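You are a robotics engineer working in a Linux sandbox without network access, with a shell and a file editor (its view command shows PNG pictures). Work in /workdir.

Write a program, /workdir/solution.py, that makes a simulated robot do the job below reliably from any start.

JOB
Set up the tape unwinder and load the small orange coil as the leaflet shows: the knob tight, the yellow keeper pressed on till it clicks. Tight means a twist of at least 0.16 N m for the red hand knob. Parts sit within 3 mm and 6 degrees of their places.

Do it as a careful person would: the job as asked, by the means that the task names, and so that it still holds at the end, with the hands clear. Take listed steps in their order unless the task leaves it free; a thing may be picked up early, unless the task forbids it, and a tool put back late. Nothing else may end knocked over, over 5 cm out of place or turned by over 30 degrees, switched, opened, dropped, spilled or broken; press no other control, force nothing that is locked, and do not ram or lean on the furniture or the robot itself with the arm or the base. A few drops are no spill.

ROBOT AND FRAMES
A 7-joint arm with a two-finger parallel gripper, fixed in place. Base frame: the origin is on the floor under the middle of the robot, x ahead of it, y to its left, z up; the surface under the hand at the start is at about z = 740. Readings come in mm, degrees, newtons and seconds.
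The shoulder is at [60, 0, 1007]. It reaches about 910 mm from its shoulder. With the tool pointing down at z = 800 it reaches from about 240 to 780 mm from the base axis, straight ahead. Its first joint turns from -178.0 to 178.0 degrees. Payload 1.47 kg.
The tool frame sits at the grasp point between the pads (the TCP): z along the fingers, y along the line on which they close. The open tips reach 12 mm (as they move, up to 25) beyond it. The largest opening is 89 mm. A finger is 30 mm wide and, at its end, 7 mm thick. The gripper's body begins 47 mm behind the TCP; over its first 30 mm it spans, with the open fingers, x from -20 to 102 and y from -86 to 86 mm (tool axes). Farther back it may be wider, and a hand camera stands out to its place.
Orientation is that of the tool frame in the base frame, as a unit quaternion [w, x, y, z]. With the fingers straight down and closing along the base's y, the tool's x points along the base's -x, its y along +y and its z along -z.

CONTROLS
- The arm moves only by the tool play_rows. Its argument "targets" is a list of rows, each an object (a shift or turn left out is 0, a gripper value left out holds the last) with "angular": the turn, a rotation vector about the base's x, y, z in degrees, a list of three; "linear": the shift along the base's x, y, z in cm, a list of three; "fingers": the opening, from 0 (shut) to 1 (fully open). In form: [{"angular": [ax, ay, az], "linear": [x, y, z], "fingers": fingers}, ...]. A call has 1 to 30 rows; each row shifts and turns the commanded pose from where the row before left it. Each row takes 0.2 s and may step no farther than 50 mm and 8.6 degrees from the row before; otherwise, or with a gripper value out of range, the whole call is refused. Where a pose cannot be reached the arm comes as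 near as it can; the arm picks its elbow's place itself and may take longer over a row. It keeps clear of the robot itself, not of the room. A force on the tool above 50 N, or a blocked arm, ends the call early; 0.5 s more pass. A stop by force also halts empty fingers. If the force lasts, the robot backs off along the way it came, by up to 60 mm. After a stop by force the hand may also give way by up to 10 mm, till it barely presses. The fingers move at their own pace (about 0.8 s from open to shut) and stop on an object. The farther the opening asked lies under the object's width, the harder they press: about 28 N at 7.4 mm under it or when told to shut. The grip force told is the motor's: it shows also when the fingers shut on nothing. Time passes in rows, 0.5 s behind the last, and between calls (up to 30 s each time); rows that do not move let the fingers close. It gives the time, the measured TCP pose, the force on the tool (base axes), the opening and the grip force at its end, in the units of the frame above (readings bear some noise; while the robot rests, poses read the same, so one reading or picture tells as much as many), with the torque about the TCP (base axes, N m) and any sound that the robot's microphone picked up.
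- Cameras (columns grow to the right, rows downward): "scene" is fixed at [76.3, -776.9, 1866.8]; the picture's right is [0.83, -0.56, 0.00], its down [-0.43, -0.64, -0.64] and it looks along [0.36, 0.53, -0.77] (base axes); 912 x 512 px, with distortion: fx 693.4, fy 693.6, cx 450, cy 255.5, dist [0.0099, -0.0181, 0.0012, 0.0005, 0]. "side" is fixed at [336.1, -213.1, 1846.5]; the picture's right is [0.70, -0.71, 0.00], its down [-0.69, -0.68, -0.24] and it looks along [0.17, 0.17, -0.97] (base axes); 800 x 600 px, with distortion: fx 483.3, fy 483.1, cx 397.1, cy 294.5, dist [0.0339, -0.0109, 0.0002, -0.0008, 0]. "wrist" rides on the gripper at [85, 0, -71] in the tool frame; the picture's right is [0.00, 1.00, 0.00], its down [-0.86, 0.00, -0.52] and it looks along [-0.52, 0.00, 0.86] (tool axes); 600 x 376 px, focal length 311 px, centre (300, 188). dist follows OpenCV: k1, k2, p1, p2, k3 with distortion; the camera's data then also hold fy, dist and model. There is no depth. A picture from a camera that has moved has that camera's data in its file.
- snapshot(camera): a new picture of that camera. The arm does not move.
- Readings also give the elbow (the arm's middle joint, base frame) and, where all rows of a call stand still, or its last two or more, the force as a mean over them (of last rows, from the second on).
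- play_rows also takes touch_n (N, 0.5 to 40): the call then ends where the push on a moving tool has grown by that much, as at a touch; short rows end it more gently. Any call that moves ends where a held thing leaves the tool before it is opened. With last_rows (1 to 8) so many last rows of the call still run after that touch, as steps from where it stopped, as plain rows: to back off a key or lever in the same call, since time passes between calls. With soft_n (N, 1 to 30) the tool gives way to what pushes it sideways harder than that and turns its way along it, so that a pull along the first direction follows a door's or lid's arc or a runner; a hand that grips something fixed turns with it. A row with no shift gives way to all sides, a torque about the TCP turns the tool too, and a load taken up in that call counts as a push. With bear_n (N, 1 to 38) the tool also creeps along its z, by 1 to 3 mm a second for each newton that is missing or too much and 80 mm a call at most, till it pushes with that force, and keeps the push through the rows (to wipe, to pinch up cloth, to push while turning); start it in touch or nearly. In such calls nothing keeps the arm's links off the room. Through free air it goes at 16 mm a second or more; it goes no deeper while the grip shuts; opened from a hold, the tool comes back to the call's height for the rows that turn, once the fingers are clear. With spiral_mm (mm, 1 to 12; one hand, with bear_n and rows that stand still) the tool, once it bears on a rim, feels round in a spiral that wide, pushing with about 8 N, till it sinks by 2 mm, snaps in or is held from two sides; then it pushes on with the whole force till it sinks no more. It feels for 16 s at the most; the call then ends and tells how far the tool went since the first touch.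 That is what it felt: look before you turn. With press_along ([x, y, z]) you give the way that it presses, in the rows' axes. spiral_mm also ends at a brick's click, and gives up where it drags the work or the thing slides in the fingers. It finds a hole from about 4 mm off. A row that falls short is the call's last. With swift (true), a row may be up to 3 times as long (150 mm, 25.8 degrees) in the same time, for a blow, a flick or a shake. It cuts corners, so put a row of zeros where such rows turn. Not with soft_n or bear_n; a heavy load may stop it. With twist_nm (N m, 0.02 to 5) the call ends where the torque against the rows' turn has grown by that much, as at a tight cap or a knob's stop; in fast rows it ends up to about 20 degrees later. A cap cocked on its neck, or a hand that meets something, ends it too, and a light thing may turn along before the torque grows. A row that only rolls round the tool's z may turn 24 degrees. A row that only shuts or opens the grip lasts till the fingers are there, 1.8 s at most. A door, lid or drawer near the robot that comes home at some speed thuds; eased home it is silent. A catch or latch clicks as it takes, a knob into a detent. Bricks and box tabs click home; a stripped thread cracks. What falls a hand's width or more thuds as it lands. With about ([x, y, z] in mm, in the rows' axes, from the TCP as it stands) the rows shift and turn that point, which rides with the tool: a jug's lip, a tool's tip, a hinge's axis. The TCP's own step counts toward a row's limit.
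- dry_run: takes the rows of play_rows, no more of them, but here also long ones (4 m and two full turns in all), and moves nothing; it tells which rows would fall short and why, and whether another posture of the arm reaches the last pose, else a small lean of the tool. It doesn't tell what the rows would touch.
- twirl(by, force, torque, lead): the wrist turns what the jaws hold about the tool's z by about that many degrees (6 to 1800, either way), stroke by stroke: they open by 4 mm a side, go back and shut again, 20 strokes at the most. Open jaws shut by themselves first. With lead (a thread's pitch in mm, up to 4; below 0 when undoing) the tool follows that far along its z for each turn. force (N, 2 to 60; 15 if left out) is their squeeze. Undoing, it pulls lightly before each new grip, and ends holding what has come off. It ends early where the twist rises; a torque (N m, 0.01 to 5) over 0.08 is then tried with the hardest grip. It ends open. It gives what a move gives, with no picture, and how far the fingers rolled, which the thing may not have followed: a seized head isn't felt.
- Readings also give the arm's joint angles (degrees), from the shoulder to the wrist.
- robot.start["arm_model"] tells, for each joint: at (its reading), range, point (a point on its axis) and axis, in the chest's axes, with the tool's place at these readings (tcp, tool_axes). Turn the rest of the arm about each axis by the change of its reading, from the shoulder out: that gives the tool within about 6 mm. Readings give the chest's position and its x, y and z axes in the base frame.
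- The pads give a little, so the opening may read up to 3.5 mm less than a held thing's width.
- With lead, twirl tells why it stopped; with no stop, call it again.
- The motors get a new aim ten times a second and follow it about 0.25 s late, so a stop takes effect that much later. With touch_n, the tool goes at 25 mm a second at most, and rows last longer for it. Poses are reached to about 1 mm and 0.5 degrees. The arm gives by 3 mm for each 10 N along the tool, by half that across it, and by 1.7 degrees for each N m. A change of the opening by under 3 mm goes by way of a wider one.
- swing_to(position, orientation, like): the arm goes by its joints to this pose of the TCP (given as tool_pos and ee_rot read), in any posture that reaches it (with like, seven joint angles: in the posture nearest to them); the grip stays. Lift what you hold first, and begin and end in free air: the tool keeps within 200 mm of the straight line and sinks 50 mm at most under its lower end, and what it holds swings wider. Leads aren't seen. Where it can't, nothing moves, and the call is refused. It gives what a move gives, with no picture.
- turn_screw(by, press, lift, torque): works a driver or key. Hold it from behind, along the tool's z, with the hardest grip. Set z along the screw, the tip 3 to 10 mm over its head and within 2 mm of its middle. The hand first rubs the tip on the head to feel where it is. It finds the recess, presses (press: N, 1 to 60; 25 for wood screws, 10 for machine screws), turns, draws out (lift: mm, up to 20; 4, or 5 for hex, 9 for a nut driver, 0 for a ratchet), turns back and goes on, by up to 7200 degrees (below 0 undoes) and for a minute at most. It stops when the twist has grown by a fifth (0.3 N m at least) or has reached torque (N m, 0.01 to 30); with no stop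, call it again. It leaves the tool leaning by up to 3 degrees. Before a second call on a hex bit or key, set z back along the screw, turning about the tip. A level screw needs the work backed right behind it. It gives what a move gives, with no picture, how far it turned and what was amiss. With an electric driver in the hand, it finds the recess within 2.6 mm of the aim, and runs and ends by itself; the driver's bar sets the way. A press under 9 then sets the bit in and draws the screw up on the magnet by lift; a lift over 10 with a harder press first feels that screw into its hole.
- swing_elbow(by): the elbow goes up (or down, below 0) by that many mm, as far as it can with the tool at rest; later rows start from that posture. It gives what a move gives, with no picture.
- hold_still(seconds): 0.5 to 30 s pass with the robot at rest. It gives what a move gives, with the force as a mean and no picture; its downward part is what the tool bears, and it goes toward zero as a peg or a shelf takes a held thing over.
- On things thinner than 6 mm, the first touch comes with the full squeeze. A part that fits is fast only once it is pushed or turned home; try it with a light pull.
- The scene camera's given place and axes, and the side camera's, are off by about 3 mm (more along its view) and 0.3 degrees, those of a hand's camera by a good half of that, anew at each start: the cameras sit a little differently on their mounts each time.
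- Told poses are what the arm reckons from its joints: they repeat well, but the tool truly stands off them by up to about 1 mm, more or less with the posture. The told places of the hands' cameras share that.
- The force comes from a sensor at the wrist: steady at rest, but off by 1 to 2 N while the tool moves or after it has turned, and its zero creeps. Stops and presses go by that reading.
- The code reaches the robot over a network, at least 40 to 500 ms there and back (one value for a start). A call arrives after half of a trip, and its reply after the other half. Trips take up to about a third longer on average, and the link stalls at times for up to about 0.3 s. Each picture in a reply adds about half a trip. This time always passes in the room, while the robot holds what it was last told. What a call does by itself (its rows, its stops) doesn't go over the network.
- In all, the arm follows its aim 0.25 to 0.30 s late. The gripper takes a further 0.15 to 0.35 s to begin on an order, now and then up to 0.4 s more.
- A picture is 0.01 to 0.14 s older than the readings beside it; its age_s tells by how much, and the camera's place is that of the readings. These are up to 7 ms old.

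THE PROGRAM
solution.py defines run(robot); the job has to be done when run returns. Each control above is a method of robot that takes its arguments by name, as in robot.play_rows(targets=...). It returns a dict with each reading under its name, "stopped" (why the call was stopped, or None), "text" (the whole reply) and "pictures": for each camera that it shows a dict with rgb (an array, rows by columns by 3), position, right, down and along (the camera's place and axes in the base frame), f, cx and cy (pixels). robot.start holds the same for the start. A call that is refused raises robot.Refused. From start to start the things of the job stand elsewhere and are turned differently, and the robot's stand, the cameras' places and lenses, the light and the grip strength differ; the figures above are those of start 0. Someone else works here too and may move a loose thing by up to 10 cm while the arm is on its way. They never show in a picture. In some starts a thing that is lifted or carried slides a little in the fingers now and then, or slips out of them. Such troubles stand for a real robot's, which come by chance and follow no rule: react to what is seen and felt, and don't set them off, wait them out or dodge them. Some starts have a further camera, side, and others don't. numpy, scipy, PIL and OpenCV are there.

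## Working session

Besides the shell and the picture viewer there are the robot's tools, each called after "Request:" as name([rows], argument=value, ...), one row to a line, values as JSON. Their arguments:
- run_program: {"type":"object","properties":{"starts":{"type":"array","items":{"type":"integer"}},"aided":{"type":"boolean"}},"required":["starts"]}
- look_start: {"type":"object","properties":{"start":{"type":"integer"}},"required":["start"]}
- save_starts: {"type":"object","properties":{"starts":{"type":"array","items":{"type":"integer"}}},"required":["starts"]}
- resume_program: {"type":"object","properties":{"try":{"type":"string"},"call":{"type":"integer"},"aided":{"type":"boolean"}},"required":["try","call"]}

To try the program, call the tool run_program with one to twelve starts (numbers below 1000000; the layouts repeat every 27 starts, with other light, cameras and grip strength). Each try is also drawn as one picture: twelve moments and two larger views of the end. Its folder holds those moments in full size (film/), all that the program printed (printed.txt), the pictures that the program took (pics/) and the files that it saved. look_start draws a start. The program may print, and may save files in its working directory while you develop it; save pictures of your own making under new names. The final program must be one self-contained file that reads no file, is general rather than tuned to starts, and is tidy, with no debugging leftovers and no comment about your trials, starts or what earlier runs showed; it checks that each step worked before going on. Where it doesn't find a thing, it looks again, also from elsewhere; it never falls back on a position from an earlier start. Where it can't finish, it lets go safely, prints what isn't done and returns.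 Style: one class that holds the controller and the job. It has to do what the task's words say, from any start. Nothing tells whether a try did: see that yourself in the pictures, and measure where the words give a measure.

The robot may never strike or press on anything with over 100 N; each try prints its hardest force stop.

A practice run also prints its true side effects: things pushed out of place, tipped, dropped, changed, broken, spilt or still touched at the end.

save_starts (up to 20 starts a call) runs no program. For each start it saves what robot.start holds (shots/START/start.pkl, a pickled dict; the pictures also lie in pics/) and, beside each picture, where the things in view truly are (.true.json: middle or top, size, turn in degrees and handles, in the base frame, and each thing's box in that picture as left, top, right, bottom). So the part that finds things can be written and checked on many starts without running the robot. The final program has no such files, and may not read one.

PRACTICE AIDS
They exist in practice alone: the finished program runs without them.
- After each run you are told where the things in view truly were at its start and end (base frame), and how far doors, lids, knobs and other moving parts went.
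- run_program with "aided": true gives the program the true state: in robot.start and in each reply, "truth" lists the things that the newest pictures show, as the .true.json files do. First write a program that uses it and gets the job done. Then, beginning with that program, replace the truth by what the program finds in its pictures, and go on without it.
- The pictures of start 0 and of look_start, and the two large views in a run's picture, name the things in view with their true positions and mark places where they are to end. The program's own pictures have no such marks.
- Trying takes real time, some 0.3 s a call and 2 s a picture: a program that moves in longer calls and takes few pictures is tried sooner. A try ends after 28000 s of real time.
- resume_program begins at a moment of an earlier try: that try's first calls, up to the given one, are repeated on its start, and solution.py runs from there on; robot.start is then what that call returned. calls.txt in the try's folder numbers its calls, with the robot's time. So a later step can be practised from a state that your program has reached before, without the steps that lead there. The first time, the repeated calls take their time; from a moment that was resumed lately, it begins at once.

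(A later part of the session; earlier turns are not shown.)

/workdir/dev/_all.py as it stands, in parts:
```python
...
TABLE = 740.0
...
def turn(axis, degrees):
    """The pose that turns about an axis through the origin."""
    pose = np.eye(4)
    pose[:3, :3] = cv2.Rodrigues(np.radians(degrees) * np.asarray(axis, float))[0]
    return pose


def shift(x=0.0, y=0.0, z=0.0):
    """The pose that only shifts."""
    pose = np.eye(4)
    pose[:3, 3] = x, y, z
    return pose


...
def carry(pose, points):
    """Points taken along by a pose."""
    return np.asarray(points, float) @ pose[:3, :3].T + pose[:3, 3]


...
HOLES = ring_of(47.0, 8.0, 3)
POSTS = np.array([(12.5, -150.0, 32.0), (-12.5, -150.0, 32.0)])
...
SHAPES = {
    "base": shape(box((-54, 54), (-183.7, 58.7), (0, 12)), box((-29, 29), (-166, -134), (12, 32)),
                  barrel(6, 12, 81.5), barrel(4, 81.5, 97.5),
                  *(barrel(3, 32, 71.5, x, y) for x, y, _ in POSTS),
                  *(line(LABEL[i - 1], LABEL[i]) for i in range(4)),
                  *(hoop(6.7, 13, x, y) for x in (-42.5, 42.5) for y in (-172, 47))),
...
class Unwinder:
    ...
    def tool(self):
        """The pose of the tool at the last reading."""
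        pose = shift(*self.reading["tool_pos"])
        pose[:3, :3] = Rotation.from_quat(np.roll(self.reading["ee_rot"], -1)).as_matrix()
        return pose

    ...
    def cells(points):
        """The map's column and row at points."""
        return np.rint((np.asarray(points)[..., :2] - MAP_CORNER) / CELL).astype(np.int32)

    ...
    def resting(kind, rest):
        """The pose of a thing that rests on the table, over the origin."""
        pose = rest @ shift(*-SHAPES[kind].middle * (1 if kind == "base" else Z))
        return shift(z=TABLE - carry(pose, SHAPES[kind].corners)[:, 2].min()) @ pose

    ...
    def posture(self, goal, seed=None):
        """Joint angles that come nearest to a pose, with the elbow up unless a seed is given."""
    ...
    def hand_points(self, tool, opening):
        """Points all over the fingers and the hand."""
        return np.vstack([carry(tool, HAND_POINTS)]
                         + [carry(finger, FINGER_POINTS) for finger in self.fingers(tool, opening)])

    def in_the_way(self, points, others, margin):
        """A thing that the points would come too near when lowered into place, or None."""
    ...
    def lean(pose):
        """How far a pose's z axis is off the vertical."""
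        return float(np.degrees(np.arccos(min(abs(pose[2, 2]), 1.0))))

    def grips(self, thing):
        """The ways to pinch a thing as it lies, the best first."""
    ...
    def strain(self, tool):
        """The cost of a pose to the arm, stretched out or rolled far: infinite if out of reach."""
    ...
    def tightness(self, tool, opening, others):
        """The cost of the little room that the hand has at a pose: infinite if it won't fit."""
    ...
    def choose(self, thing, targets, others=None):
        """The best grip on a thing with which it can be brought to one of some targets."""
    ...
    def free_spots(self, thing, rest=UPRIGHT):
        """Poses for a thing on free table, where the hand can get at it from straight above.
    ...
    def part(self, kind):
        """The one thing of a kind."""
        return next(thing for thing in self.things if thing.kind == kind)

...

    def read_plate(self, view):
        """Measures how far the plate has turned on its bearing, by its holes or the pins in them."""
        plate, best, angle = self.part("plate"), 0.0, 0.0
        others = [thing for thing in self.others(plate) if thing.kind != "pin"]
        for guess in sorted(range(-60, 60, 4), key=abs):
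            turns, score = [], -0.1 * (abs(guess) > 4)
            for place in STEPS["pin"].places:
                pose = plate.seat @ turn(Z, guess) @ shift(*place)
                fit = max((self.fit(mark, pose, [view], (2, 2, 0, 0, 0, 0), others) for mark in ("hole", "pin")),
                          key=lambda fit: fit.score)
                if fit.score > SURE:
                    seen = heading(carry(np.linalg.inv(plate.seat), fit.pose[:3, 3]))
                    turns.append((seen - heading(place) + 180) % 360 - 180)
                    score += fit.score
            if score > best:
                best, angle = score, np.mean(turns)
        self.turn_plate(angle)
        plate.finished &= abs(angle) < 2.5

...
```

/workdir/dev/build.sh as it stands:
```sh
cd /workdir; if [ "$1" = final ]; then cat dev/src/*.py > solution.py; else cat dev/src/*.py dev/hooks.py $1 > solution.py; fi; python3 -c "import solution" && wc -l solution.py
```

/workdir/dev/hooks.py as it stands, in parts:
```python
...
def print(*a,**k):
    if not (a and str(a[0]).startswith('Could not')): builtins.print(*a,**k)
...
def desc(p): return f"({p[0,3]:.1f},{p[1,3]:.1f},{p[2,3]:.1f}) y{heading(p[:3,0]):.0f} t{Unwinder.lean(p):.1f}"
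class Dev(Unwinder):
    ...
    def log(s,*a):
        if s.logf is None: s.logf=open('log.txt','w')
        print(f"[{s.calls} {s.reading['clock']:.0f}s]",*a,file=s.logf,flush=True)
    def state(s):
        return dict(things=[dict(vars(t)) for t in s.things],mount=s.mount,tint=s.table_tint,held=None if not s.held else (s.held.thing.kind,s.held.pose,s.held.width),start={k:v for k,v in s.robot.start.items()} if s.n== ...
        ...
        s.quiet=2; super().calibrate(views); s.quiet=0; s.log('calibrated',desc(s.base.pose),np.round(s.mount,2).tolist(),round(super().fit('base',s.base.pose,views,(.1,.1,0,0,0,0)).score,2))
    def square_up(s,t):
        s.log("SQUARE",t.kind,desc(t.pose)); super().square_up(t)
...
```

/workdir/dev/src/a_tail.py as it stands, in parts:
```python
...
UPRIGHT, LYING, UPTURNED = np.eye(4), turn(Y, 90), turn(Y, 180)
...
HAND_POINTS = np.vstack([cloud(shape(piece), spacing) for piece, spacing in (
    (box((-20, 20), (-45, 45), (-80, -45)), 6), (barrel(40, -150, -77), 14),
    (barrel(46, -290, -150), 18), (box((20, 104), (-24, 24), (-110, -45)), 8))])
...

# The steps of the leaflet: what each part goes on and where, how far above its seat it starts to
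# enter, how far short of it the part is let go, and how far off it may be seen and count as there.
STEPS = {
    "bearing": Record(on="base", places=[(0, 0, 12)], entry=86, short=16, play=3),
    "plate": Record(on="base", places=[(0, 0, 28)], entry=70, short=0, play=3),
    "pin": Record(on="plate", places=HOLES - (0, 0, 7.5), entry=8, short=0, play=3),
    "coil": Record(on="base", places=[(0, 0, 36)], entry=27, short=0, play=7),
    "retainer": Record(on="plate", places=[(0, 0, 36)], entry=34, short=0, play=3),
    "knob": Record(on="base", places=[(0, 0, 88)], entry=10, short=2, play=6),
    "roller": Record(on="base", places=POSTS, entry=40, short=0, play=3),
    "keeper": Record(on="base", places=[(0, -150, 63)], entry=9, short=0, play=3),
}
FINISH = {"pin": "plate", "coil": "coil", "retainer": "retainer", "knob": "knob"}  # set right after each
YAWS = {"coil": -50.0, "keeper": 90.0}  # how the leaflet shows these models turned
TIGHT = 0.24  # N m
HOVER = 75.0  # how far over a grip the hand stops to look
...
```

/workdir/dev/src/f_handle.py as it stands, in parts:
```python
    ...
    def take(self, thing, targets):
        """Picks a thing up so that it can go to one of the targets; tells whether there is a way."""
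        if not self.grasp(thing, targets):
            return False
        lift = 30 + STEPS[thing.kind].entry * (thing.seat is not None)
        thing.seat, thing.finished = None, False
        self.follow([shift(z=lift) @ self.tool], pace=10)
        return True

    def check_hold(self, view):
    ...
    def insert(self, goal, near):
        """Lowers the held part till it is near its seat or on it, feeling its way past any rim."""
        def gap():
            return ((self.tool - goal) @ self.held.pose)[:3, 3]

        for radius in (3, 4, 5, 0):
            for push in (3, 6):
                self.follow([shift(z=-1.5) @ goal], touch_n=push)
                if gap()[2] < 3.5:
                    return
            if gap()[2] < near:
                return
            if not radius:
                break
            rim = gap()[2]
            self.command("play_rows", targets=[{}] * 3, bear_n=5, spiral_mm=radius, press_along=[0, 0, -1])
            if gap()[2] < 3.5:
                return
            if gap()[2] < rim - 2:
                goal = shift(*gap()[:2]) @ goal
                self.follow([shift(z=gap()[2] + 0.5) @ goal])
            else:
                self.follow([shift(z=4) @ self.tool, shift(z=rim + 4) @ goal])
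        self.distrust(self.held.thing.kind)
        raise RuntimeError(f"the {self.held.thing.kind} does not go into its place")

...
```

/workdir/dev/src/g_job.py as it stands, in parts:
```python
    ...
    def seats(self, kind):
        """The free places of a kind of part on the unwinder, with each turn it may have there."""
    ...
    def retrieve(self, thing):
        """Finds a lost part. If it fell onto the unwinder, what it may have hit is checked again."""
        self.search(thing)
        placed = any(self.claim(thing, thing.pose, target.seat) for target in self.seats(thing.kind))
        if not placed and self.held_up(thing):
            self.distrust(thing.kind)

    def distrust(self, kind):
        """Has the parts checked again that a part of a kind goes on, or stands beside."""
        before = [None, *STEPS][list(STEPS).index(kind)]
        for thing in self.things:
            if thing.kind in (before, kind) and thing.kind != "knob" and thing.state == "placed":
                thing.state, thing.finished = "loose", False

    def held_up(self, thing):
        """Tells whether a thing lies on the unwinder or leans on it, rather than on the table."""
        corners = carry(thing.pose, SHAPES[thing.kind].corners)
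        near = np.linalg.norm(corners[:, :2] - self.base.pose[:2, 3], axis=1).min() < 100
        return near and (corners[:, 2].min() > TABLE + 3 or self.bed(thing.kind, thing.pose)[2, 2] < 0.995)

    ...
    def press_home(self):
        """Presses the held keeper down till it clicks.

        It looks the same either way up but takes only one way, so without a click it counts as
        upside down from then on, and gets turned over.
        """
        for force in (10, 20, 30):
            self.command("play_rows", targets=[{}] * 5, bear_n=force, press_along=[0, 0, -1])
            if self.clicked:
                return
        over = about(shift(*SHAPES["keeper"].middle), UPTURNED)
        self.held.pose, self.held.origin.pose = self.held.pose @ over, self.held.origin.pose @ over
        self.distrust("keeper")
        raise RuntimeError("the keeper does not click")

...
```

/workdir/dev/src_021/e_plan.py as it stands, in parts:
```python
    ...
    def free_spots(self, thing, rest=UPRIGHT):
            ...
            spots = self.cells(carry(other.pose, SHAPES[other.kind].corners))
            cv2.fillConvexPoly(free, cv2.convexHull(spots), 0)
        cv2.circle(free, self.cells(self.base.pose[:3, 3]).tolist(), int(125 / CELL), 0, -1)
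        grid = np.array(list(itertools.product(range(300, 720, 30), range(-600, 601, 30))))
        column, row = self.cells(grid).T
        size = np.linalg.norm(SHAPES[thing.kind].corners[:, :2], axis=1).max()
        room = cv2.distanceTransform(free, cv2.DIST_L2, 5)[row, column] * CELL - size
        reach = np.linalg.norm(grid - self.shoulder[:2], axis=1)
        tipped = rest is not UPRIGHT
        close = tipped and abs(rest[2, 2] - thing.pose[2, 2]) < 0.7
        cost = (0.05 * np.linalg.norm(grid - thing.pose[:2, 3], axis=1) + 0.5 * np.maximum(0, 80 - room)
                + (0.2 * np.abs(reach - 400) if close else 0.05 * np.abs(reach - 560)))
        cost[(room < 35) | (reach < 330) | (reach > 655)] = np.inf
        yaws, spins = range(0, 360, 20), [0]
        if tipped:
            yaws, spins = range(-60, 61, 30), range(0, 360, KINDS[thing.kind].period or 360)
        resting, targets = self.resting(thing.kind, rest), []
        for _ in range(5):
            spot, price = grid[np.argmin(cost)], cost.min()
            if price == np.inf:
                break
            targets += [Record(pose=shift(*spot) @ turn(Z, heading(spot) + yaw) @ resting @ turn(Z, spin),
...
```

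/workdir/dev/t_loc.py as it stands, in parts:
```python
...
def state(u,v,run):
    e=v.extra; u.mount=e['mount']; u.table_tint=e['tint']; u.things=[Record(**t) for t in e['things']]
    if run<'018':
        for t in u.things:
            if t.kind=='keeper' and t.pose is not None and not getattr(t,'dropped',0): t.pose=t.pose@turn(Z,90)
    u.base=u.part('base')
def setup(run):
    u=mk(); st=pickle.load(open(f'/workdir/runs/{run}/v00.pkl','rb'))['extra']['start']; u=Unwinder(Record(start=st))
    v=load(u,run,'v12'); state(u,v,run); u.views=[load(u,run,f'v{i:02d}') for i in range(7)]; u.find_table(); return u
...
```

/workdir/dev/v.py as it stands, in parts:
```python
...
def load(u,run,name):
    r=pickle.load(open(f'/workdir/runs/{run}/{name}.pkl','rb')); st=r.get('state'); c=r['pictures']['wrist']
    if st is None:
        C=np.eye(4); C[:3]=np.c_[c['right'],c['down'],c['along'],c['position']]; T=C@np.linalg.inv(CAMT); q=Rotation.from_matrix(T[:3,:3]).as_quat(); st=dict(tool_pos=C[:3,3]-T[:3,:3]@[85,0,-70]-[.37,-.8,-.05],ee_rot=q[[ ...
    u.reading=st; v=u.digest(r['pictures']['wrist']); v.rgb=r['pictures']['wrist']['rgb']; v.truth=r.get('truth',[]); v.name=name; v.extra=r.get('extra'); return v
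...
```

```bash
cd /workdir; grep -n "TROUBLE\|TAKE\|DROP\|LOCATE\|SQUARE\|put at" runs/023_start53/log.txt | cut -c1-200 | head -70
```

```text
37:[36 68s] TAKE bearing (736.6,21.3,740.0) y-0 t0.0 seat
51:[47 99s] put at (559.7,40.4,768.0) y-0 t0.0 15
65:[57 111s] TAKE plate (562.2,315.4,740.0) y105 t0.0 seat
80:[69 130s] put at (559.7,40.4,768.0) y120 t0.0 4
274:[79 142s] TAKE pin (451.1,-64.5,740.0) y-0 t0.0 seat
288:[90 163s] put at (606.7,40.5,768.5) y15 t0.0 15
482:[100 173s] TAKE pin (330.2,-102.3,740.0) y-0 t0.0 seat
496:[111 193s] put at (536.7,-0.6,768.5) y31 t0.0 17
690:[121 203s] TAKE pin (753.3,-146.8,740.0) y-0 t0.0 seat
704:[132 224s] put at (535.6,80.8,768.5) y46 t0.0 17
898:[142 235s] SQUARE plate (559.7,40.4,768.0) y121 t0.0
899:[142 235s] TAKE coil (623.3,-257.0,740.0) y43 t0.0 seat
913:[153 257s] put at (559.7,40.4,776.0) y130 t0.0 45
928:[163 269s] SQUARE coil (560.0,40.6,776.0) y130 t0.0
929:[163 269s] TAKE retainer (630.6,531.2,740.0) y93 t0.0 seat
943:[174 291s] put at (559.7,40.4,804.0) y1 t0.0 21
962:[184 302s] SQUARE retainer (559.7,40.4,804.0) y1 t0.0
963:[184 302s] TAKE knob (417.9,43.6,740.0) y30 t0.0 seat
976:[194 319s] DROP knob row 6 9
979:[196 324s] TROUBLE the knob slipped out of the fingers
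989:[208 341s] LOCATE knob (514.0,42.9,793.4) y-60 t90.0 0.65; (573.2,6.7,776.0) y-7 t0.0 0.30; (556.3,42.2,839.4) y13 t90.0 0.28 est-true [-6.   0.3 -1.6] tilt 90
997:[218 367s] LOCATE knob (513.0,42.4,796.8) y-177 t82.6 0.68; (524.5,23.5,776.0) y-14 t0.0 0.26; (535.8,60.9,793.4) y-138 t90.0 0.22 est-true [-7.1 -0.1  0.7] tilt 90
998:[218 367s] TAKE knob (513.0,42.4,796.8) y-177 t82.6 aside
1000:[218 367s] TAKE knob (513.0,42.4,796.8) y-177 t82.6 aside
1002:[218 367s] TAKE retainer (559.7,40.4,804.0) y1 t0.0 aside
1016:[229 416s] put at (510.0,330.0,740.0) y33 t0.0 15
1037:[249 442s] LOCATE knob (512.7,43.4,797.3) y-177 t82.3 0.71; (517.6,20.9,793.4) y-102 t90.0 0.36 est-true [-7.4  1.   1.1] tilt 90
1044:[258 464s] LOCATE knob (513.0,42.4,796.2) y-177 t83.9 0.67; (517.8,20.1,793.4) y-155 t90.0 0.32 est-true [-7.1 -0.   0.2] tilt 90
1045:[258 464s] TAKE knob (513.0,42.4,796.2) y-177 t83.9 aside
1047:[258 464s] TAKE knob (513.0,42.4,796.2) y-177 t83.9 aside
1049:[258 464s] TAKE coil (560.0,40.6,776.0) y130 t0.0 aside
1058:[266 506s] TROUBLE the coil slipped out of the fingers
1067:[277 522s] LOCATE coil (557.9,40.7,776.0) y179 t0.0 0.98 est-true [-1.1  0.7 -0. ] tilt 0
1074:[286 536s] LOCATE coil (558.1,40.5,776.0) y-180 t0.0 0.97 est-true [-0.9  0.5 -0. ] tilt 0
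1075:[286 536s] TAKE knob (513.0,42.4,796.2) y-177 t83.9 aside
1077:[286 536s] TAKE knob (513.0,42.4,796.2) y-177 t83.9 aside
1079:[286 536s] TAKE coil (559.7,40.4,776.0) y130 t0.0 aside
1088:[294 576s] TROUBLE the coil slipped out of the fingers
1098:[306 591s] LOCATE coil (559.6,34.7,776.0) y-180 t0.0 0.98 est-true [-0.4  0.7 -0. ] tilt 0
1105:[315 605s] LOCATE coil (559.7,34.7,776.0) y-180 t0.0 0.98 est-true [-0.3  0.7 -0. ] tilt 0
1106:[315 605s] TAKE knob (513.0,42.4,796.2) y-177 t83.9 aside
1108:[315 605s] TAKE knob (513.0,42.4,796.2) y-177 t83.9 aside
1110:[315 605s] TAKE coil (559.7,40.4,776.0) y125 t0.0 aside
1122:[324 650s] put at (390.0,540.0,740.0) y154 t0.0 30
1142:[343 677s] LOCATE knob (512.7,43.9,797.3) y-178 t82.0 0.68; (525.5,27.8,793.4) y180 t90.0 0.29; (532.1,60.6,794.0) y-148 t0.0 0.11 est-true [-7.4  0.3  1.1] tilt 90
1149:[352 696s] LOCATE knob (512.8,43.5,795.7) y-178 t82.7 0.67; (527.9,32.6,793.4) y-109 t90.0 0.33 est-true [-7.2 -0.2 -0.4] tilt 90
1150:[352 696s] TAKE knob (512.8,43.5,795.7) y-178 t82.7 aside
1152:[352 696s] TAKE knob (512.8,43.5,795.7) y-178 t82.7 aside
1173:[367 739s] put at (382.3,214.7,757.4) y-32 t90.0 45
1188:[377 748s] TAKE coil (389.7,540.3,740.0) y154 t0.0 seat
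1202:[388 772s] put at (559.7,40.4,776.0) y130 t0.0 43
1217:[398 785s] SQUARE coil (559.5,40.2,776.0) y130 t0.0
1218:[398 785s] TAKE retainer (509.7,330.3,740.0) y33 t0.0 seat
1232:[409 802s] DROP retainer row 8 14
1235:[411 808s] TROUBLE the retainer slipped out of the fingers
1245:[423 826s] LOCATE retainer (599.2,-62.9,752.0) y46 t0.0 0.24; (562.4,48.6,776.0) y13 t0.0 0.15; (633.7,119.7,740.0) y48 t0.0 0.10 est-true [  30.1 -157.6  -47. ] tilt 5
1262:[446 870s] LOCATE retainer (563.5,104.3,799.3) y8 t4.9 0.68; (174.6,-131.3,740.0) y71 t0.0 0.24; (563.4,-67.6,752.0) y28 t0.0 0.20 est-true [-0.4  0.3 -0.2] tilt 5
1269:[455 890s] LOCATE retainer (564.1,104.4,800.3) y7 t4.9 0.72; (578.8,-72.7,752.0) y47 t0.0 0.20; (535.5,21.4,776.0) y100 t0.0 0.07 est-true [0.1 0.4 0.8] tilt 5
1270:[455 890s] TAKE retainer (564.1,104.4,800.3) y7 t4.9 aside
1284:[466 911s] put at (540.0,330.0,740.0) y31 t0.0 13
1302:[479 928s] SQUARE coil (559.4,40.5,776.0) y130 t0.0
1303:[479 928s] TAKE retainer (540.4,329.7,740.0) y31 t0.0 seat
1317:[490 947s] put at (559.7,40.4,804.0) y1 t0.0 0
1336:[500 958s] SQUARE retainer (559.7,40.4,804.0) y-1 t0.0
1337:[500 958s] TAKE knob (380.3,215.8,757.4) y42 t90.0 seat
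1339:[500 958s] TAKE knob (380.3,215.8,757.4) y42 t90.0 aside
1357:[513 990s] put at (360.0,450.0,740.0) y171 t0.0 FALLBACK
1371:[523 1000s] TAKE knob (360.6,448.8,740.0) y-176 t0.0 seat
1387:[536 1024s] put at (559.7,40.4,830.0) y120 t0.0 0
1418:[558 1202s] TAKE roller (679.6,-62.7,740.0) y0 t0.0 seat
```

```bash
cd /workdir/dev; python3 - <<'E'
import re
p='hooks.py'; s=open(p).read()
if 'def read_plate' not in s:
    s=s.replace("    def square_up(s,t):","    def read_plate(s,view):\n        q=getattr(s,'quiet',0); s.quiet=1; super().read_plate(view); s.quiet=q; s.log('  plate',desc(s.part('plate').pose))\n    def square_up(s,t):")
    open(p,'w').write(s)
E
sed -i 's/grep "TROUBLE\\|aside" $d\/log.txt | cut -c1-150;/grep "TROUBLE\\|aside" $d\/log.txt | uniq | cut -c1-110 | head -${2:-14};/' brief.sh; cat brief.sh
cat > t_50.py <<'E'
from t_loc import *
run='023_start50'; u=setup(run); v=load(u,run,'v56'); state(u,v,run)
for t in u.things: print(t.kind,t.state,None if t.pose is None else t.pose[:3,3].round())
pin=[t for t in u.things if t.kind=='pin' and u.lean(t.pose)>45][0]
spots=u.free_spots(pin); print({tuple(s.pose[:2,3]) for s in spots})
others=u.others(pin)
for o in u.grips(pin)[:400:6]:
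    hold=np.linalg.inv(o.tool)@pin.pose; back=np.linalg.inv(hold)
    ok=[t for t in spots if u.lean(t.pose@back)<t.lean and u.strain(t.pose@back)<np.inf]
    if ok: print(round(o.cost),o.width,o.tool[:3,2].round(2),o.tool[:3,3].round(),u.tightness(o.tool,o.width+7,others),len(ok),[u.tightness(t.pose@back,o.width+8,others) for t in ok[:60:8]])
E
python3 t_50.py
```

```text
#!/bin/sh
# brief.sh RUNPREFIX : troubles and ends
for d in /workdir/runs/$1*; do echo "== $(basename $d): $(tail -1 $d/log.txt | cut -c1-40) spirals $(grep -c spiral_mm $d/log.txt)"; grep "TROUBLE\|aside" $d/log.txt | uniq | cut -c1-110 | head -${2:-14}; grep -v "^Trouble\|^clock" $d/printed.txt | tail -4 | cut -c1-200; done
base fixed [ 560. -160.  740.]
plate loose [ 560. -160.  768.]
coil loose [ 534. -689.  740.]
retainer loose [625. 278. 740.]
strip loose [ 480. -499.  740.]
keeper loose [ 445. -250.  740.]
knob loose [652.  48. 740.]
bearing placed [ 560. -160.  752.]
roller loose [ 699. -215.  740.]
roller loose [ 359. -450.  740.]
pin loose [ 559. -479.  740.]
pin loose [ 426. -351.  740.]
pin loose [433.  29. 747.]
leaflet fixed [ 741. -106.  742.]
{(np.float64(480.0), np.float64(180.0)), (np.float64(450.0), np.float64(30.0)), (np.float64(540.0), np.float64(90.0)), (np.float64(390.0), np.float64(120.0)), (np.float64(450.0), np.float64(300.0))}
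32 14 [-0.34 -0.03 -0.94] [453.  30. 770.] 0 64 [inf, inf, inf, inf, inf, inf, inf, inf]
49 14 [-0.34 -0.03 -0.94] [461.  31. 770.] 0 64 [inf, inf, inf, inf, inf, inf, inf, inf]
54 14 [-0.5  -0.04 -0.87] [458.  31. 770.] 0 64 [inf, inf, inf, inf, inf, inf, inf, inf]
```

```bash
cd /workdir/dev; cat > t_50.py <<'E'
from t_loc import *
run='023_start50'; u=setup(run); v=load(u,run,'v56'); state(u,v,run)
pin=[t for t in u.things if t.kind=='pin' and u.lean(t.pose)>45][0]
others=u.others(pin)
gs=u.grips(pin)
for o in [g for g in gs if g.tool[0,2]<-0.3][:40:8]:
    hold=np.linalg.inv(o.tool)@pin.pose; back=np.linalg.inv(hold)
    print(round(o.cost),o.width,o.tool[:3,2].round(2),o.tool[:3,3].round(),o.tool[:3,0].round(1))
    for r in (400,480,540,600,660,720):
        out=''
        for yaw in range(0,360,20):
            t=shift(r*np.cos(.5),r*np.sin(.5),TABLE)@turn(Z,yaw+28.6)@back
            if u.strain(t)==np.inf: out+='s'; continue
            p=u.hand_points(t,22); body=p[:len(HAND_POINTS)]
            if body[:,2].min()<TABLE+9: out+='b'; continue
            if p[:,2].min()<TABLE+.3: out+='p'; continue
            arm=u.posture(t); links=np.linspace(arm.places[3],arm.places[5],8)
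            out+='r' if not arm.reached else 'l' if links[:,2].min()<TABLE+70 else 'h' if not u.posture(shift(z=HOVER)@t,arm.joints).reached else '+'
        print('   ',r,out,round(u.lean(t)),t[:3,0].round(1))
E
python3 t_50.py
```

```text
32 14 [-0.34 -0.03 -0.94] [453.  30. 770.] [ 0.9  0.1 -0.3]
    400 bbbbbbbssssssbbbbb 70 [0.3 0.1 0.9]
    480 bbbbbbbsssssbbbbbb 70 [0.3 0.1 0.9]
    540 bbbbbbbsssssbbbbbb 70 [0.3 0.1 0.9]
    600 bbbbbbsssssssbbbbb 70 [0.3 0.1 0.9]
    660 bbbbbbssssssssbbbb 70 [0.3 0.1 0.9]
    720 bbbbbsssssssssbbbb 70 [0.3 0.1 0.9]
51 14 [-0.34 -0.03 -0.94] [441.  29. 770.] [ 0.9  0.1 -0.3]
    400 bbbbbbbssssssbbbbb 70 [0.3 0.1 0.9]
    480 bbbbbbbsssssbbbbbb 70 [0.3 0.1 0.9]
    540 bbbbbbbsssssbbbbbb 70 [0.3 0.1 0.9]
    600 bbbbbbsssssssbbbbb 70 [0.3 0.1 0.9]
    660 bbbbbbssssssssbbbb 70 [0.3 0.1 0.9]
    720 bbbbbsssssssssbbbb 70 [0.3 0.1 0.9]
63 14 [-0.5  -0.04 -0.87] [443.  29. 770.] [ 0.9  0.1 -0.5]
    400 pppppppssssssppppp 60 [0.5 0.1 0.9]
    480 pppppppssssspppppp 60 [0.5 0.1 0.9]
    540 pppppppssssspppppp 60 [0.5 0.1 0.9]
    600 pppppppssssssppppp 60 [0.5 0.1 0.9]
    660 ppppppsssssssppppp 60 [0.5 0.1 0.9]
    720 pppppssssssssspppp 60 [0.5 0.1 0.9]
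```

```bash
cd /workdir/dev; cat > t_50.py <<'E'
from t_loc import *
run='023_start50'; u=setup(run); v=load(u,run,'v56'); state(u,v,run)
pin=[t for t in u.things if t.kind=='pin' and u.lean(t.pose)>45][0]
others=u.others(pin)
gs=u.grips(pin)
for o in sorted([g for g in gs if g.tool[0,2]<-0.3 and g.width==14],key=lambda g:(round(g.tool[0,2],2),g.tool[0,3])):
    hold=np.linalg.inv(o.tool)@pin.pose; back=np.linalg.inv(hold); out=''
    for r in (400,480,540,600,660,720):
        t=shift(r*np.cos(.5),r*np.sin(.5),TABLE)@turn(Z,28.6)@back
        p=u.hand_points(t,22); body=p[:len(HAND_POINTS)]
        arm=u.posture(t); links=np.linspace(arm.places[3],arm.places[5],8)
        out+='s' if u.strain(t)==np.inf else 'r' if not arm.reached else 'l' if links[:,2].min()<TABLE+70 else 'h' if not u.posture(shift(z=HOVER)@t,arm.joints).reached else '+'
    print(round(o.cost),o.tool[:3,2].round(2),o.tool[:3,3].round(1),'body',round(body[:,2].min()-TABLE,1),'finger',round(p[len(HAND_POINTS):,2].min()-TABLE,1),out, t[:3,0].round(1))
E
python3 t_50.py; grep -h "TAKE pin.*t90.*aside" -A14 ../runs/015_start16/log.txt | grep -v " fit " | cut -c1-110 | head -30
```

```text
63 [-0.5  -0.04 -0.87] [443.2  29.5 770.3] body 13.8 finger -15.8 rrrlll [0.4 0.2 0.9]
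59 [-0.5  -0.04 -0.87] [445.7  29.7 770.3] body 16.3 finger -13.3 rrr+++ [0.4 0.2 0.9]
51 [-0.5  -0.04 -0.87] [448.2  29.8 770.3] body 18.8 finger -10.8 rrr+++ [0.4 0.2 0.9]
51 [-0.5  -0.04 -0.87] [450.7  30.  770.3] body 21.3 finger -8.3 rrr+++ [0.4 0.2 0.9]
51 [-0.5  -0.04 -0.87] [453.2  30.2 770.3] body 23.8 finger -5.8 rrr+++ [0.4 0.2 0.9]
51 [-0.5  -0.04 -0.87] [455.7  30.4 770.3] body 26.3 finger -3.3 rrr+++ [0.4 0.2 0.9]
54 [-0.5  -0.04 -0.87] [458.2  30.6 770.3] body 28.8 finger -0.8 rrr+++ [0.4 0.2 0.9]
59 [-0.5  -0.04 -0.87] [460.7  30.8 770.3] body 31.3 finger 1.7 rrr+++ [0.4 0.2 0.9]
51 [-0.34 -0.03 -0.94] [440.9  29.3 769.8] body -3.6 finger -15.3 rrrrll [0.3 0.2 0.9]
44 [-0.34 -0.03 -0.94] [443.3  29.5 769.8] body -1.1 finger -12.8 rrrrll [0.3 0.2 0.9]
39 [-0.34 -0.03 -0.94] [445.8  29.7 769.8] body 1.4 finger -10.3 rrrrll [0.3 0.2 0.9]
32 [-0.34 -0.03 -0.94] [448.3  29.9 769.8] body 3.9 finger -7.8 rrrrll [0.3 0.2 0.9]
32 [-0.34 -0.03 -0.94] [450.8  30.  769.8] body 6.4 finger -5.3 rrrrll [0.3 0.2 0.9]
32 [-0.34 -0.03 -0.94] [453.3  30.2 769.8] body 8.9 finger -2.8 rrrrll [0.3 0.2 0.9]
37 [-0.34 -0.03 -0.94] [455.8  30.4 769.8] body 11.4 finger -0.3 rrrrll [0.3 0.2 0.9]
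44 [-0.34 -0.03 -0.94] [458.3  30.6 769.8] body 13.9 finger 2.2 rrrrll [0.3 0.2 0.9]
49 [-0.34 -0.03 -0.94] [460.8  30.8 769.8] body 16.4 finger 4.7 rrrrll [0.3 0.2 0.9]
[57 108s] TAKE pin (627.2,-295.3,747.0) y-180 t90.0 aside
[57 108s] took False
[57 108s] TAKE pin (627.2,-295.3,747.0) y-180 t90.0 aside
[58 116s]     18  (648.7,-294.4,841.6) y3 t0.2 w 27.5 F [0.  0.1 0.1] J [-36  45  13  73 -11  63 -24] 
[59 116s] look 17 (648.7,-294.4,841.6) y3 t0.2
[60 117s]     2  (649.7,-295.1,808.2) y2 t0.2 w 27.5 F [-0.1  0.   0.1] J [-35  48  13  74 -11  59 -23] 
[61 119s]     1 {'touch_n': 5} (649.0,-294.5,772.3) y2 t0.1 w 27.5 F [-0.1  0.   0. ] J [-35  51  12  75 -11  
[62 119s]     1 {'touch_n': 5} (649.8,-294.7,765.9) y2 t0.5 w 27.5 F [-0.1 -0.1  0.2] J [-34  52  12  75 -12  
[63 121s]     1  (650.0,-294.8,765.7) y2 t0.5 w 13.4 F [-0.1 -0.1  0. ] J [-34  52  12  75 -12  55 -22] 
[64 122s]     4  (650.1,-294.4,796.1) y2 t0.5 w 13.4 F [ 0.   0.2 -0.2] J [-34  49  12  74 -11  58 -23] 
[64 122s] took True
[64 122s] PUT pin
[65 126s]     16  (362.7,-454.6,779.7) y-51 t0.3 w 13.4 F [ 0.  -0.1 -0.4] J [-55  29  -1 110   1  40  -5] 
[66 126s] look 18 (362.7,-454.6,779.7) y-51 t0.3
--
[73 133s] TAKE pin (349.5,-437.2,747.0) y-52 t90.0 aside
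[74 137s]     10  (364.8,-455.8,845.0) y-51 t19.5 w 27.5 F [-0.3  0.2  0.3] J [-55  38   0  81  -1  80  -4] 
[75 137s] look 20 (364.8,-455.8,845.0) y-51 t19.5
[76 138s]     2  (364.3,-456.8,811.3) y-51 t20.2 w 27.5 F [-0.3  0.1  0.3] J [-55  42  -1  82  -1  77  -4] 
[77 140s]     1 {'touch_n': 5} (363.7,-455.8,776.0) y-51 t20.2 w 27.5 F [0.1 0.  0.1] J [-55  44  -1  83  -1  
[78 141s]     1 {'touch_n': 5} (365.5,-456.3,770.0) y-51 t20.2 w 27.5 F [-0.2 -0.1 -0.4] J [-55  45  -1  83  -
[79 142s]     1  (365.4,-456.0,769.9) y-52 t19.7 w 13.4 F [-0.2  0.1  0.2] J [-55  45  -1  84  -1  71  -4] 
[80 144s]     4  (365.0,-455.8,799.8) y-51 t20.0 w 13.4 F [-0.3 -0.1 -0.4] J [-55  42  -1  83  -1  75  -4] 
[80 144s] took True
[80 144s] PUT pin
[81 151s]     30  (278.8,-547.2,818.8) y18 t70.4 w 13.4 F [ 0.4 -0.7 -1.3] J [-109   58   28   82   44   77 -1
[82 152s]     1  (278.5,-548.0,778.8) y18 t70.3 w 13.4 F [ 0.2 -0.6 -1.3] J [-108   63   27   79   43   76 -13
[83 153s]     swing_elbow {'by': 150} (278.4,-548.1,778.7) y18 t70.4 w 13.4 F [ 0.3 -1.  -1.3] J [-105   62   
--
[91 159s] TAKE pin (599.0,-356.8,747.0) y91 t90.0 aside
```

```bash
cd /workdir/dev; cp -r src src_023; python3 - <<'E'
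p='src/e_plan.py'; s=open(p).read()
old=s[s.index("        tipped = rest is not UPRIGHT\n"):s.index("        yaws, spins = range(0, 360, 20), [0]")]
new='''        away = np.linalg.norm(grid - thing.pose[:2, 3], axis=1)
        tipped, tipping = rest is not UPRIGHT, abs(rest[2, 2] - thing.pose[2, 2]) > 0.7
        ring, weight = (620, 0.3) if tipping else (400, 0.2) if tipped else (560, 0.05)
        cost = 0.05 * away + 0.5 * np.maximum(0, 80 - room) + weight * np.abs(reach - ring)
        cost[(room < 35) | (reach < 330) | (reach > 655) | (tipped and not tipping) & (away < 50)] = np.inf
'''
s=s.replace(old,new); open(p,'w').write(s)

p='src/a_tail.py'; s=open(p).read()
old=s[s.index("# The steps of the leaflet"):s.index("FINISH = ")]
new='''# The steps of the leaflet: what each part goes on and where, how far above its seat it starts to
# enter, how far short of it the part is let go, how far off it may be seen and count as there, and
# which part keeps it in place in the end.
STEPS = {
    "bearing": Record(on="base", places=[(0, 0, 12)], entry=86, short=16, play=3, under="plate"),
    "plate": Record(on="base", places=[(0, 0, 28)], entry=70, short=0, play=3, under="coil"),
    "pin": Record(on="plate", places=HOLES - 7.5 * Z, entry=8, short=0, play=3, under="retainer"),
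    "coil": Record(on="base", places=[(0, 0, 36)], entry=27, short=0, play=7, under="knob"),
    "retainer": Record(on="plate", places=[(0, 0, 36)], entry=34, short=0, play=3, under="knob"),
    "knob": Record(on="base", places=[(0, 0, 88)], entry=10, short=2, play=6, under="knob"),
    "roller": Record(on="base", places=POSTS, entry=40, short=0, play=3, under="keeper"),
    "keeper": Record(on="base", places=[(0, -150, 63)], entry=9, short=0, play=3, under="keeper"),
}
'''
s=s.replace(old,new); open(p,'w').write(s)

p='src/g_job.py'; s=open(p).read()
old=s[s.index("    def distrust(self, kind):"):s.index("    def held_up(")]
new='''    def distrust(self):
        """Has those placed parts checked again that nothing keeps in place yet."""
        placed = [thing for thing in self.things if thing.state == "placed"]
        on = {thing.kind for thing in self.others() if getattr(thing, "seat", None) is not None}
        for thing in placed:
            if STEPS[thing.kind].under not in on:
                thing.state, thing.finished = "loose", False

'''
s=s.replace(old,new).replace("self.distrust(thing.kind)","self.distrust()").replace('self.distrust("keeper")',"self.distrust()"); open(p,'w').write(s)
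p='src/f_handle.py'; s=open(p).read()
s=s.replace("self.distrust(self.held.thing.kind)","self.distrust()")
s=s.replace('''        lift = 30 + STEPS[thing.kind].entry * (thing.seat is not None)
        thing.seat, thing.finished = None, False
''','''        lift = 30 + STEPS[thing.kind].entry * (thing.seat is not None)
        thing.seat, thing.finished = None, False
        if self.held_up(thing):
            self.distrust()
''')
open(p,'w').write(s)
E
grep -n "seat" src/b_see.py | head; grep -n 'Record(kind' src/*.py; cat t_flip.py; cat v.py | head -30
```

```text
13:        self.things = [Record(kind=kind, state="lost", pose=None, seat=None, finished=False)
142:        With calibrate, the camera's seat on its mount is fitted too.
192:        """Measures the unwinder's base and the camera's seat together, from many first guesses."""
src/b_see.py:13:        self.things = [Record(kind=kind, state="lost", pose=None, seat=None, finished=False)
src/f_handle.py:98:        self.things.append(Record(kind="leaflet", state="fixed", pose=pose))
src/g_job.py:110:        above = Record(kind="plate", pose=self.seats("plate")[0].seat)
from t_loc import *
u=setup('020_start40'); v=load(u,'020_start40','v55'); state(u,v,'020')
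for kind in ('keeper','knob'):
    th=u.part(kind)
    for x,y,yaw in ((420,-250,0),(420,-250,70),(650,-350,130),(760,200,20),(330,100,45),(600,330,100)):
        th.pose=shift(x,y)@turn(Z,yaw)@u.resting(kind,UPTURNED); th.state='loose'; th.seat=None; out=[]
        for step in range(6):
            if u.choose(th,u.seats(kind)): out.append('SEAT'); break
            for rest in (UPRIGHT,LYING,UPTURNED):
                if rest[2,2]<th.pose[2,2]-.5: continue
                spots=u.free_spots(th,rest); p=u.choose(th,spots)
                if p: break
            if not p: out.append('STUCK'); break
            t0=th.pose@np.linalg.inv(p.hold); th.pose=p.placing.pose; t1=th.pose@np.linalg.inv(p.hold)
            out.append(f"[w{p.width} {u.lean(t0):.0f}>{u.lean(t1):.0f} z{th.pose[2,2]:.0f} ({th.pose[0,3]:.0f},{th.pose[1,3]:.0f}) c{p.cost:.0f}]")
        print(kind,x,y,yaw,*out,flush=True)
"""offline helpers"""
import sys,pickle,glob,json,time,numpy as np,cv2,types
from PIL import Image,ImageDraw
np.set_printoptions(precision=2,suppress=True,linewidth=170)
S=types.ModuleType('S')
src=''.join(open(f).read() for f in sorted(glob.glob('/workdir/dev/src/*.py')))
open('/workdir/dev/_all.py','w').write(src)
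exec(compile(src,'/workdir/dev/_all.py','exec'),S.__dict__)
globals().update({k:v for k,v in S.__dict__.items() if not k.startswith('__')})
def toolpose(st):
    q=st['ee_rot']; T=np.eye(4); T[:3,:3]=Rotation.from_quat([q[1],q[2],q[3],q[0]]).as_matrix(); T[:3,3]=st['tool_pos']; return T
_s=pickle.load(open('/workdir/shots/0/start.pkl','rb')); _c=_s['pictures']['wrist']; _C=np.eye(4); _C[:3]=np.c_[_c['right'],_c['down'],_c['along'],_c['position']]; CAMT=np.linalg.inv(toolpose(_s))@_C
def mk(start=0):
    return Unwinder(Record(start=pickle.load(open(f'/workdir/shots/{start}/start.pkl','rb'))))
def load(u,run,name):
    r=pickle.load(open(f'/workdir/runs/{run}/{name}.pkl','rb')); st=r.get('state'); c=r['pictures']['wrist']
    if st is None:
        C=np.eye(4); C[:3]=np.c_[c['right'],c['down'],c['along'],c['position']]; T=C@np.linalg.inv(CAMT); q=Rotation.from_matrix(T[:3,:3]).as_quat(); st=dict(tool_pos=C[:3,3]-T[:3,:3]@[85,0,-70]-[.37,-.8,-.05],ee_rot=q[[3,0,1,2]],width=88.8)
    u.reading=st; v=u.digest(r['pictures']['wrist']); v.rgb=r['pictures']['wrist']['rgb']; v.truth=r.get('truth',[]); v.name=name; v.extra=r.get('extra'); return v
NAMES={'thrust bearing':'bearing','coil plate':'plate','centring pin':'pin','small orange tape coil':'coil','three-armed coil retainer':'retainer','red hand knob':'knob','white guide roller':'roller','yellow roller keeper':'keeper'}
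def truepose(t):
    k=NAMES.get(t['name']); c=np.array(t['centre'],float); yaw=t['yaw']+(90 if k in('plate','retainer','keeper') else 0)
    if k is None: return None,None
    if t['tilt']>45: return k,shift(*c)@turn(Z,yaw)@turn(Y,90)@shift(*-SHAPES[k].middle)
    m=SHAPES[k].middle
    return k,shift(*c)@turn(Z,yaw)@shift(*-m)
def draw(u,v,items,k=3,crop=True,others=(),pad=14):
    pts=[u.project(v,u.outline(kind,pose,v,others)[0])[0] for kind,pose in items]
    a=np.vstack(pts)
    if crop and len(a): x0,y0=np.maximum(a.min(0)-pad,0).astype(int); x1,y1=np.minimum(a.max(0)+pad,v.size).astype(int)
```

```bash
cd /workdir/dev; python3 - <<'E'
p='src/g_job.py'; s=open(p).read()
old=s[s.index("    def distrust(self):"):s.index("    def held_up(")]
new='''    def distrust(self):
        """Has those placed parts checked again that nothing keeps in place yet."""
        mounted = {thing.kind for thing in self.others() if thing.seat is not None}
        for thing in self.things:
            if thing.state == "placed" and STEPS[thing.kind].under not in mounted:
                thing.state, thing.finished = "loose", False

'''
s=s.replace(old,new); open(p,'w').write(s)
p='src/f_handle.py'; s=open(p).read()
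s=s.replace('Record(kind="leaflet", state="fixed", pose=pose)','Record(kind="leaflet", state="fixed", pose=pose, seat=None)'); open(p,'w').write(s)
p='t_loc.py'; s=open(p).read()
s=s.replace("u.things=[Record(**t) for t in e['things']]","u.things=[Record(**{'seat':None,**t}) for t in e['things']]"); open(p,'w').write(s)
E
cat > t_lay.py <<'E'
# offline: can a fallen part be brought to its seat in a few moves?  t_lay.py RUN VIEW KIND REST N
from t_loc import *
run,view,kind,rest,N=sys.argv[1:6]; rest=globals()[rest]
u=setup(run); v=load(u,run,view); state(u,v,run); rng=np.random.default_rng(1)
th=[t for t in u.things if t.kind==kind and t.state!='placed'][-1]; n=0; hist=[]
while n<int(N):
    r,b,yaw=rng.uniform(330,800),np.radians(rng.uniform(-55,50)),rng.uniform(0,360); x,y=r*np.cos(b),r*np.sin(b)
    th.pose=shift(x,y)@turn(Z,yaw)@u.resting(kind,rest); th.state='loose'; th.seat=None; out=[]
    c=u.cells(th.pose[:3,3])
    if not u.table[c[1],c[0]] or u.in_the_way(carry(th.pose,SHAPES[kind].corners),u.others(th),6): continue
    n+=1; t1=time.time()
    for step in range(7):
        if u.choose(th,u.seats(kind)): out.append('SEAT'); break
        p=None
        for rs in (UPRIGHT,LYING,UPTURNED):
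            if rs[2,2]<th.pose[2,2]-.5: continue
            p=u.choose(th,u.free_spots(th,rs))
            if p: break
        if not p: out.append('STUCK'); break
        th.pose=p.placing.pose; out.append(f"z{th.pose[2,2]:.0f}({th.pose[0,3]:.0f},{th.pose[1,3]:.0f})")
    hist.append(len(out)-1)
    if out[-1]!='SEAT' or len(out)>4: print(kind,round(x),round(y),round(yaw),*out,f'{time.time()-t1:.0f}s',flush=True)
print(run,kind,'moves',hist)
E
nproc; (timeout 550 python3 t_lay.py 023_start50 v56 pin LYING 14 > /tmp/a1 2>&1 & timeout 550 python3 t_lay.py 020_start40 v55 roller LYING 14 > /tmp/a2 2>&1 & timeout 550 python3 t_lay.py 020_start40 v55 keeper UPTURNED 10 > /tmp/a3 2>&1 & timeout 550 python3 t_lay.py 020_start41 v45 knob UPTURNED 10 > /tmp/a4 2>&1 & wait); tail -n 12 /tmp/a[1-4]
```

```text
2
==> /tmp/a1 <==
pin 718 -294 152 STUCK 13s
023_start50 pin moves [1, 0, 3, 2, 1, 1, 2, 1, 1, 1, 2, 3, 1, 2]

==> /tmp/a2 <==
Traceback (most recent call last):
  File "/workdir/dev/t_lay.py", line 5, in <module>
    th=[t for t in u.things if t.kind==kind and t.state!='placed'][-1]; n=0; hist=[]
       ~~~~~~~~~~~~~~~~~~~~~~~~~~~~~~~~~~~~~~~~~~~~~~~~~~~~~~~~~~~^^^^
IndexError: list index out of range

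==> /tmp/a3 <==
020_start40 keeper moves [3, 2, 3, 3, 3, 3, 3, 2, 3, 3]

==> /tmp/a4 <==
020_start41 knob moves [3, 3, 3, 3, 3, 3, 3, 3, 3, 3]
```

```bash
cd /workdir; sh dev/build.sh dev/x_slip3.py; python3 -c "import solution"
```

```text
1613 solution.py
```

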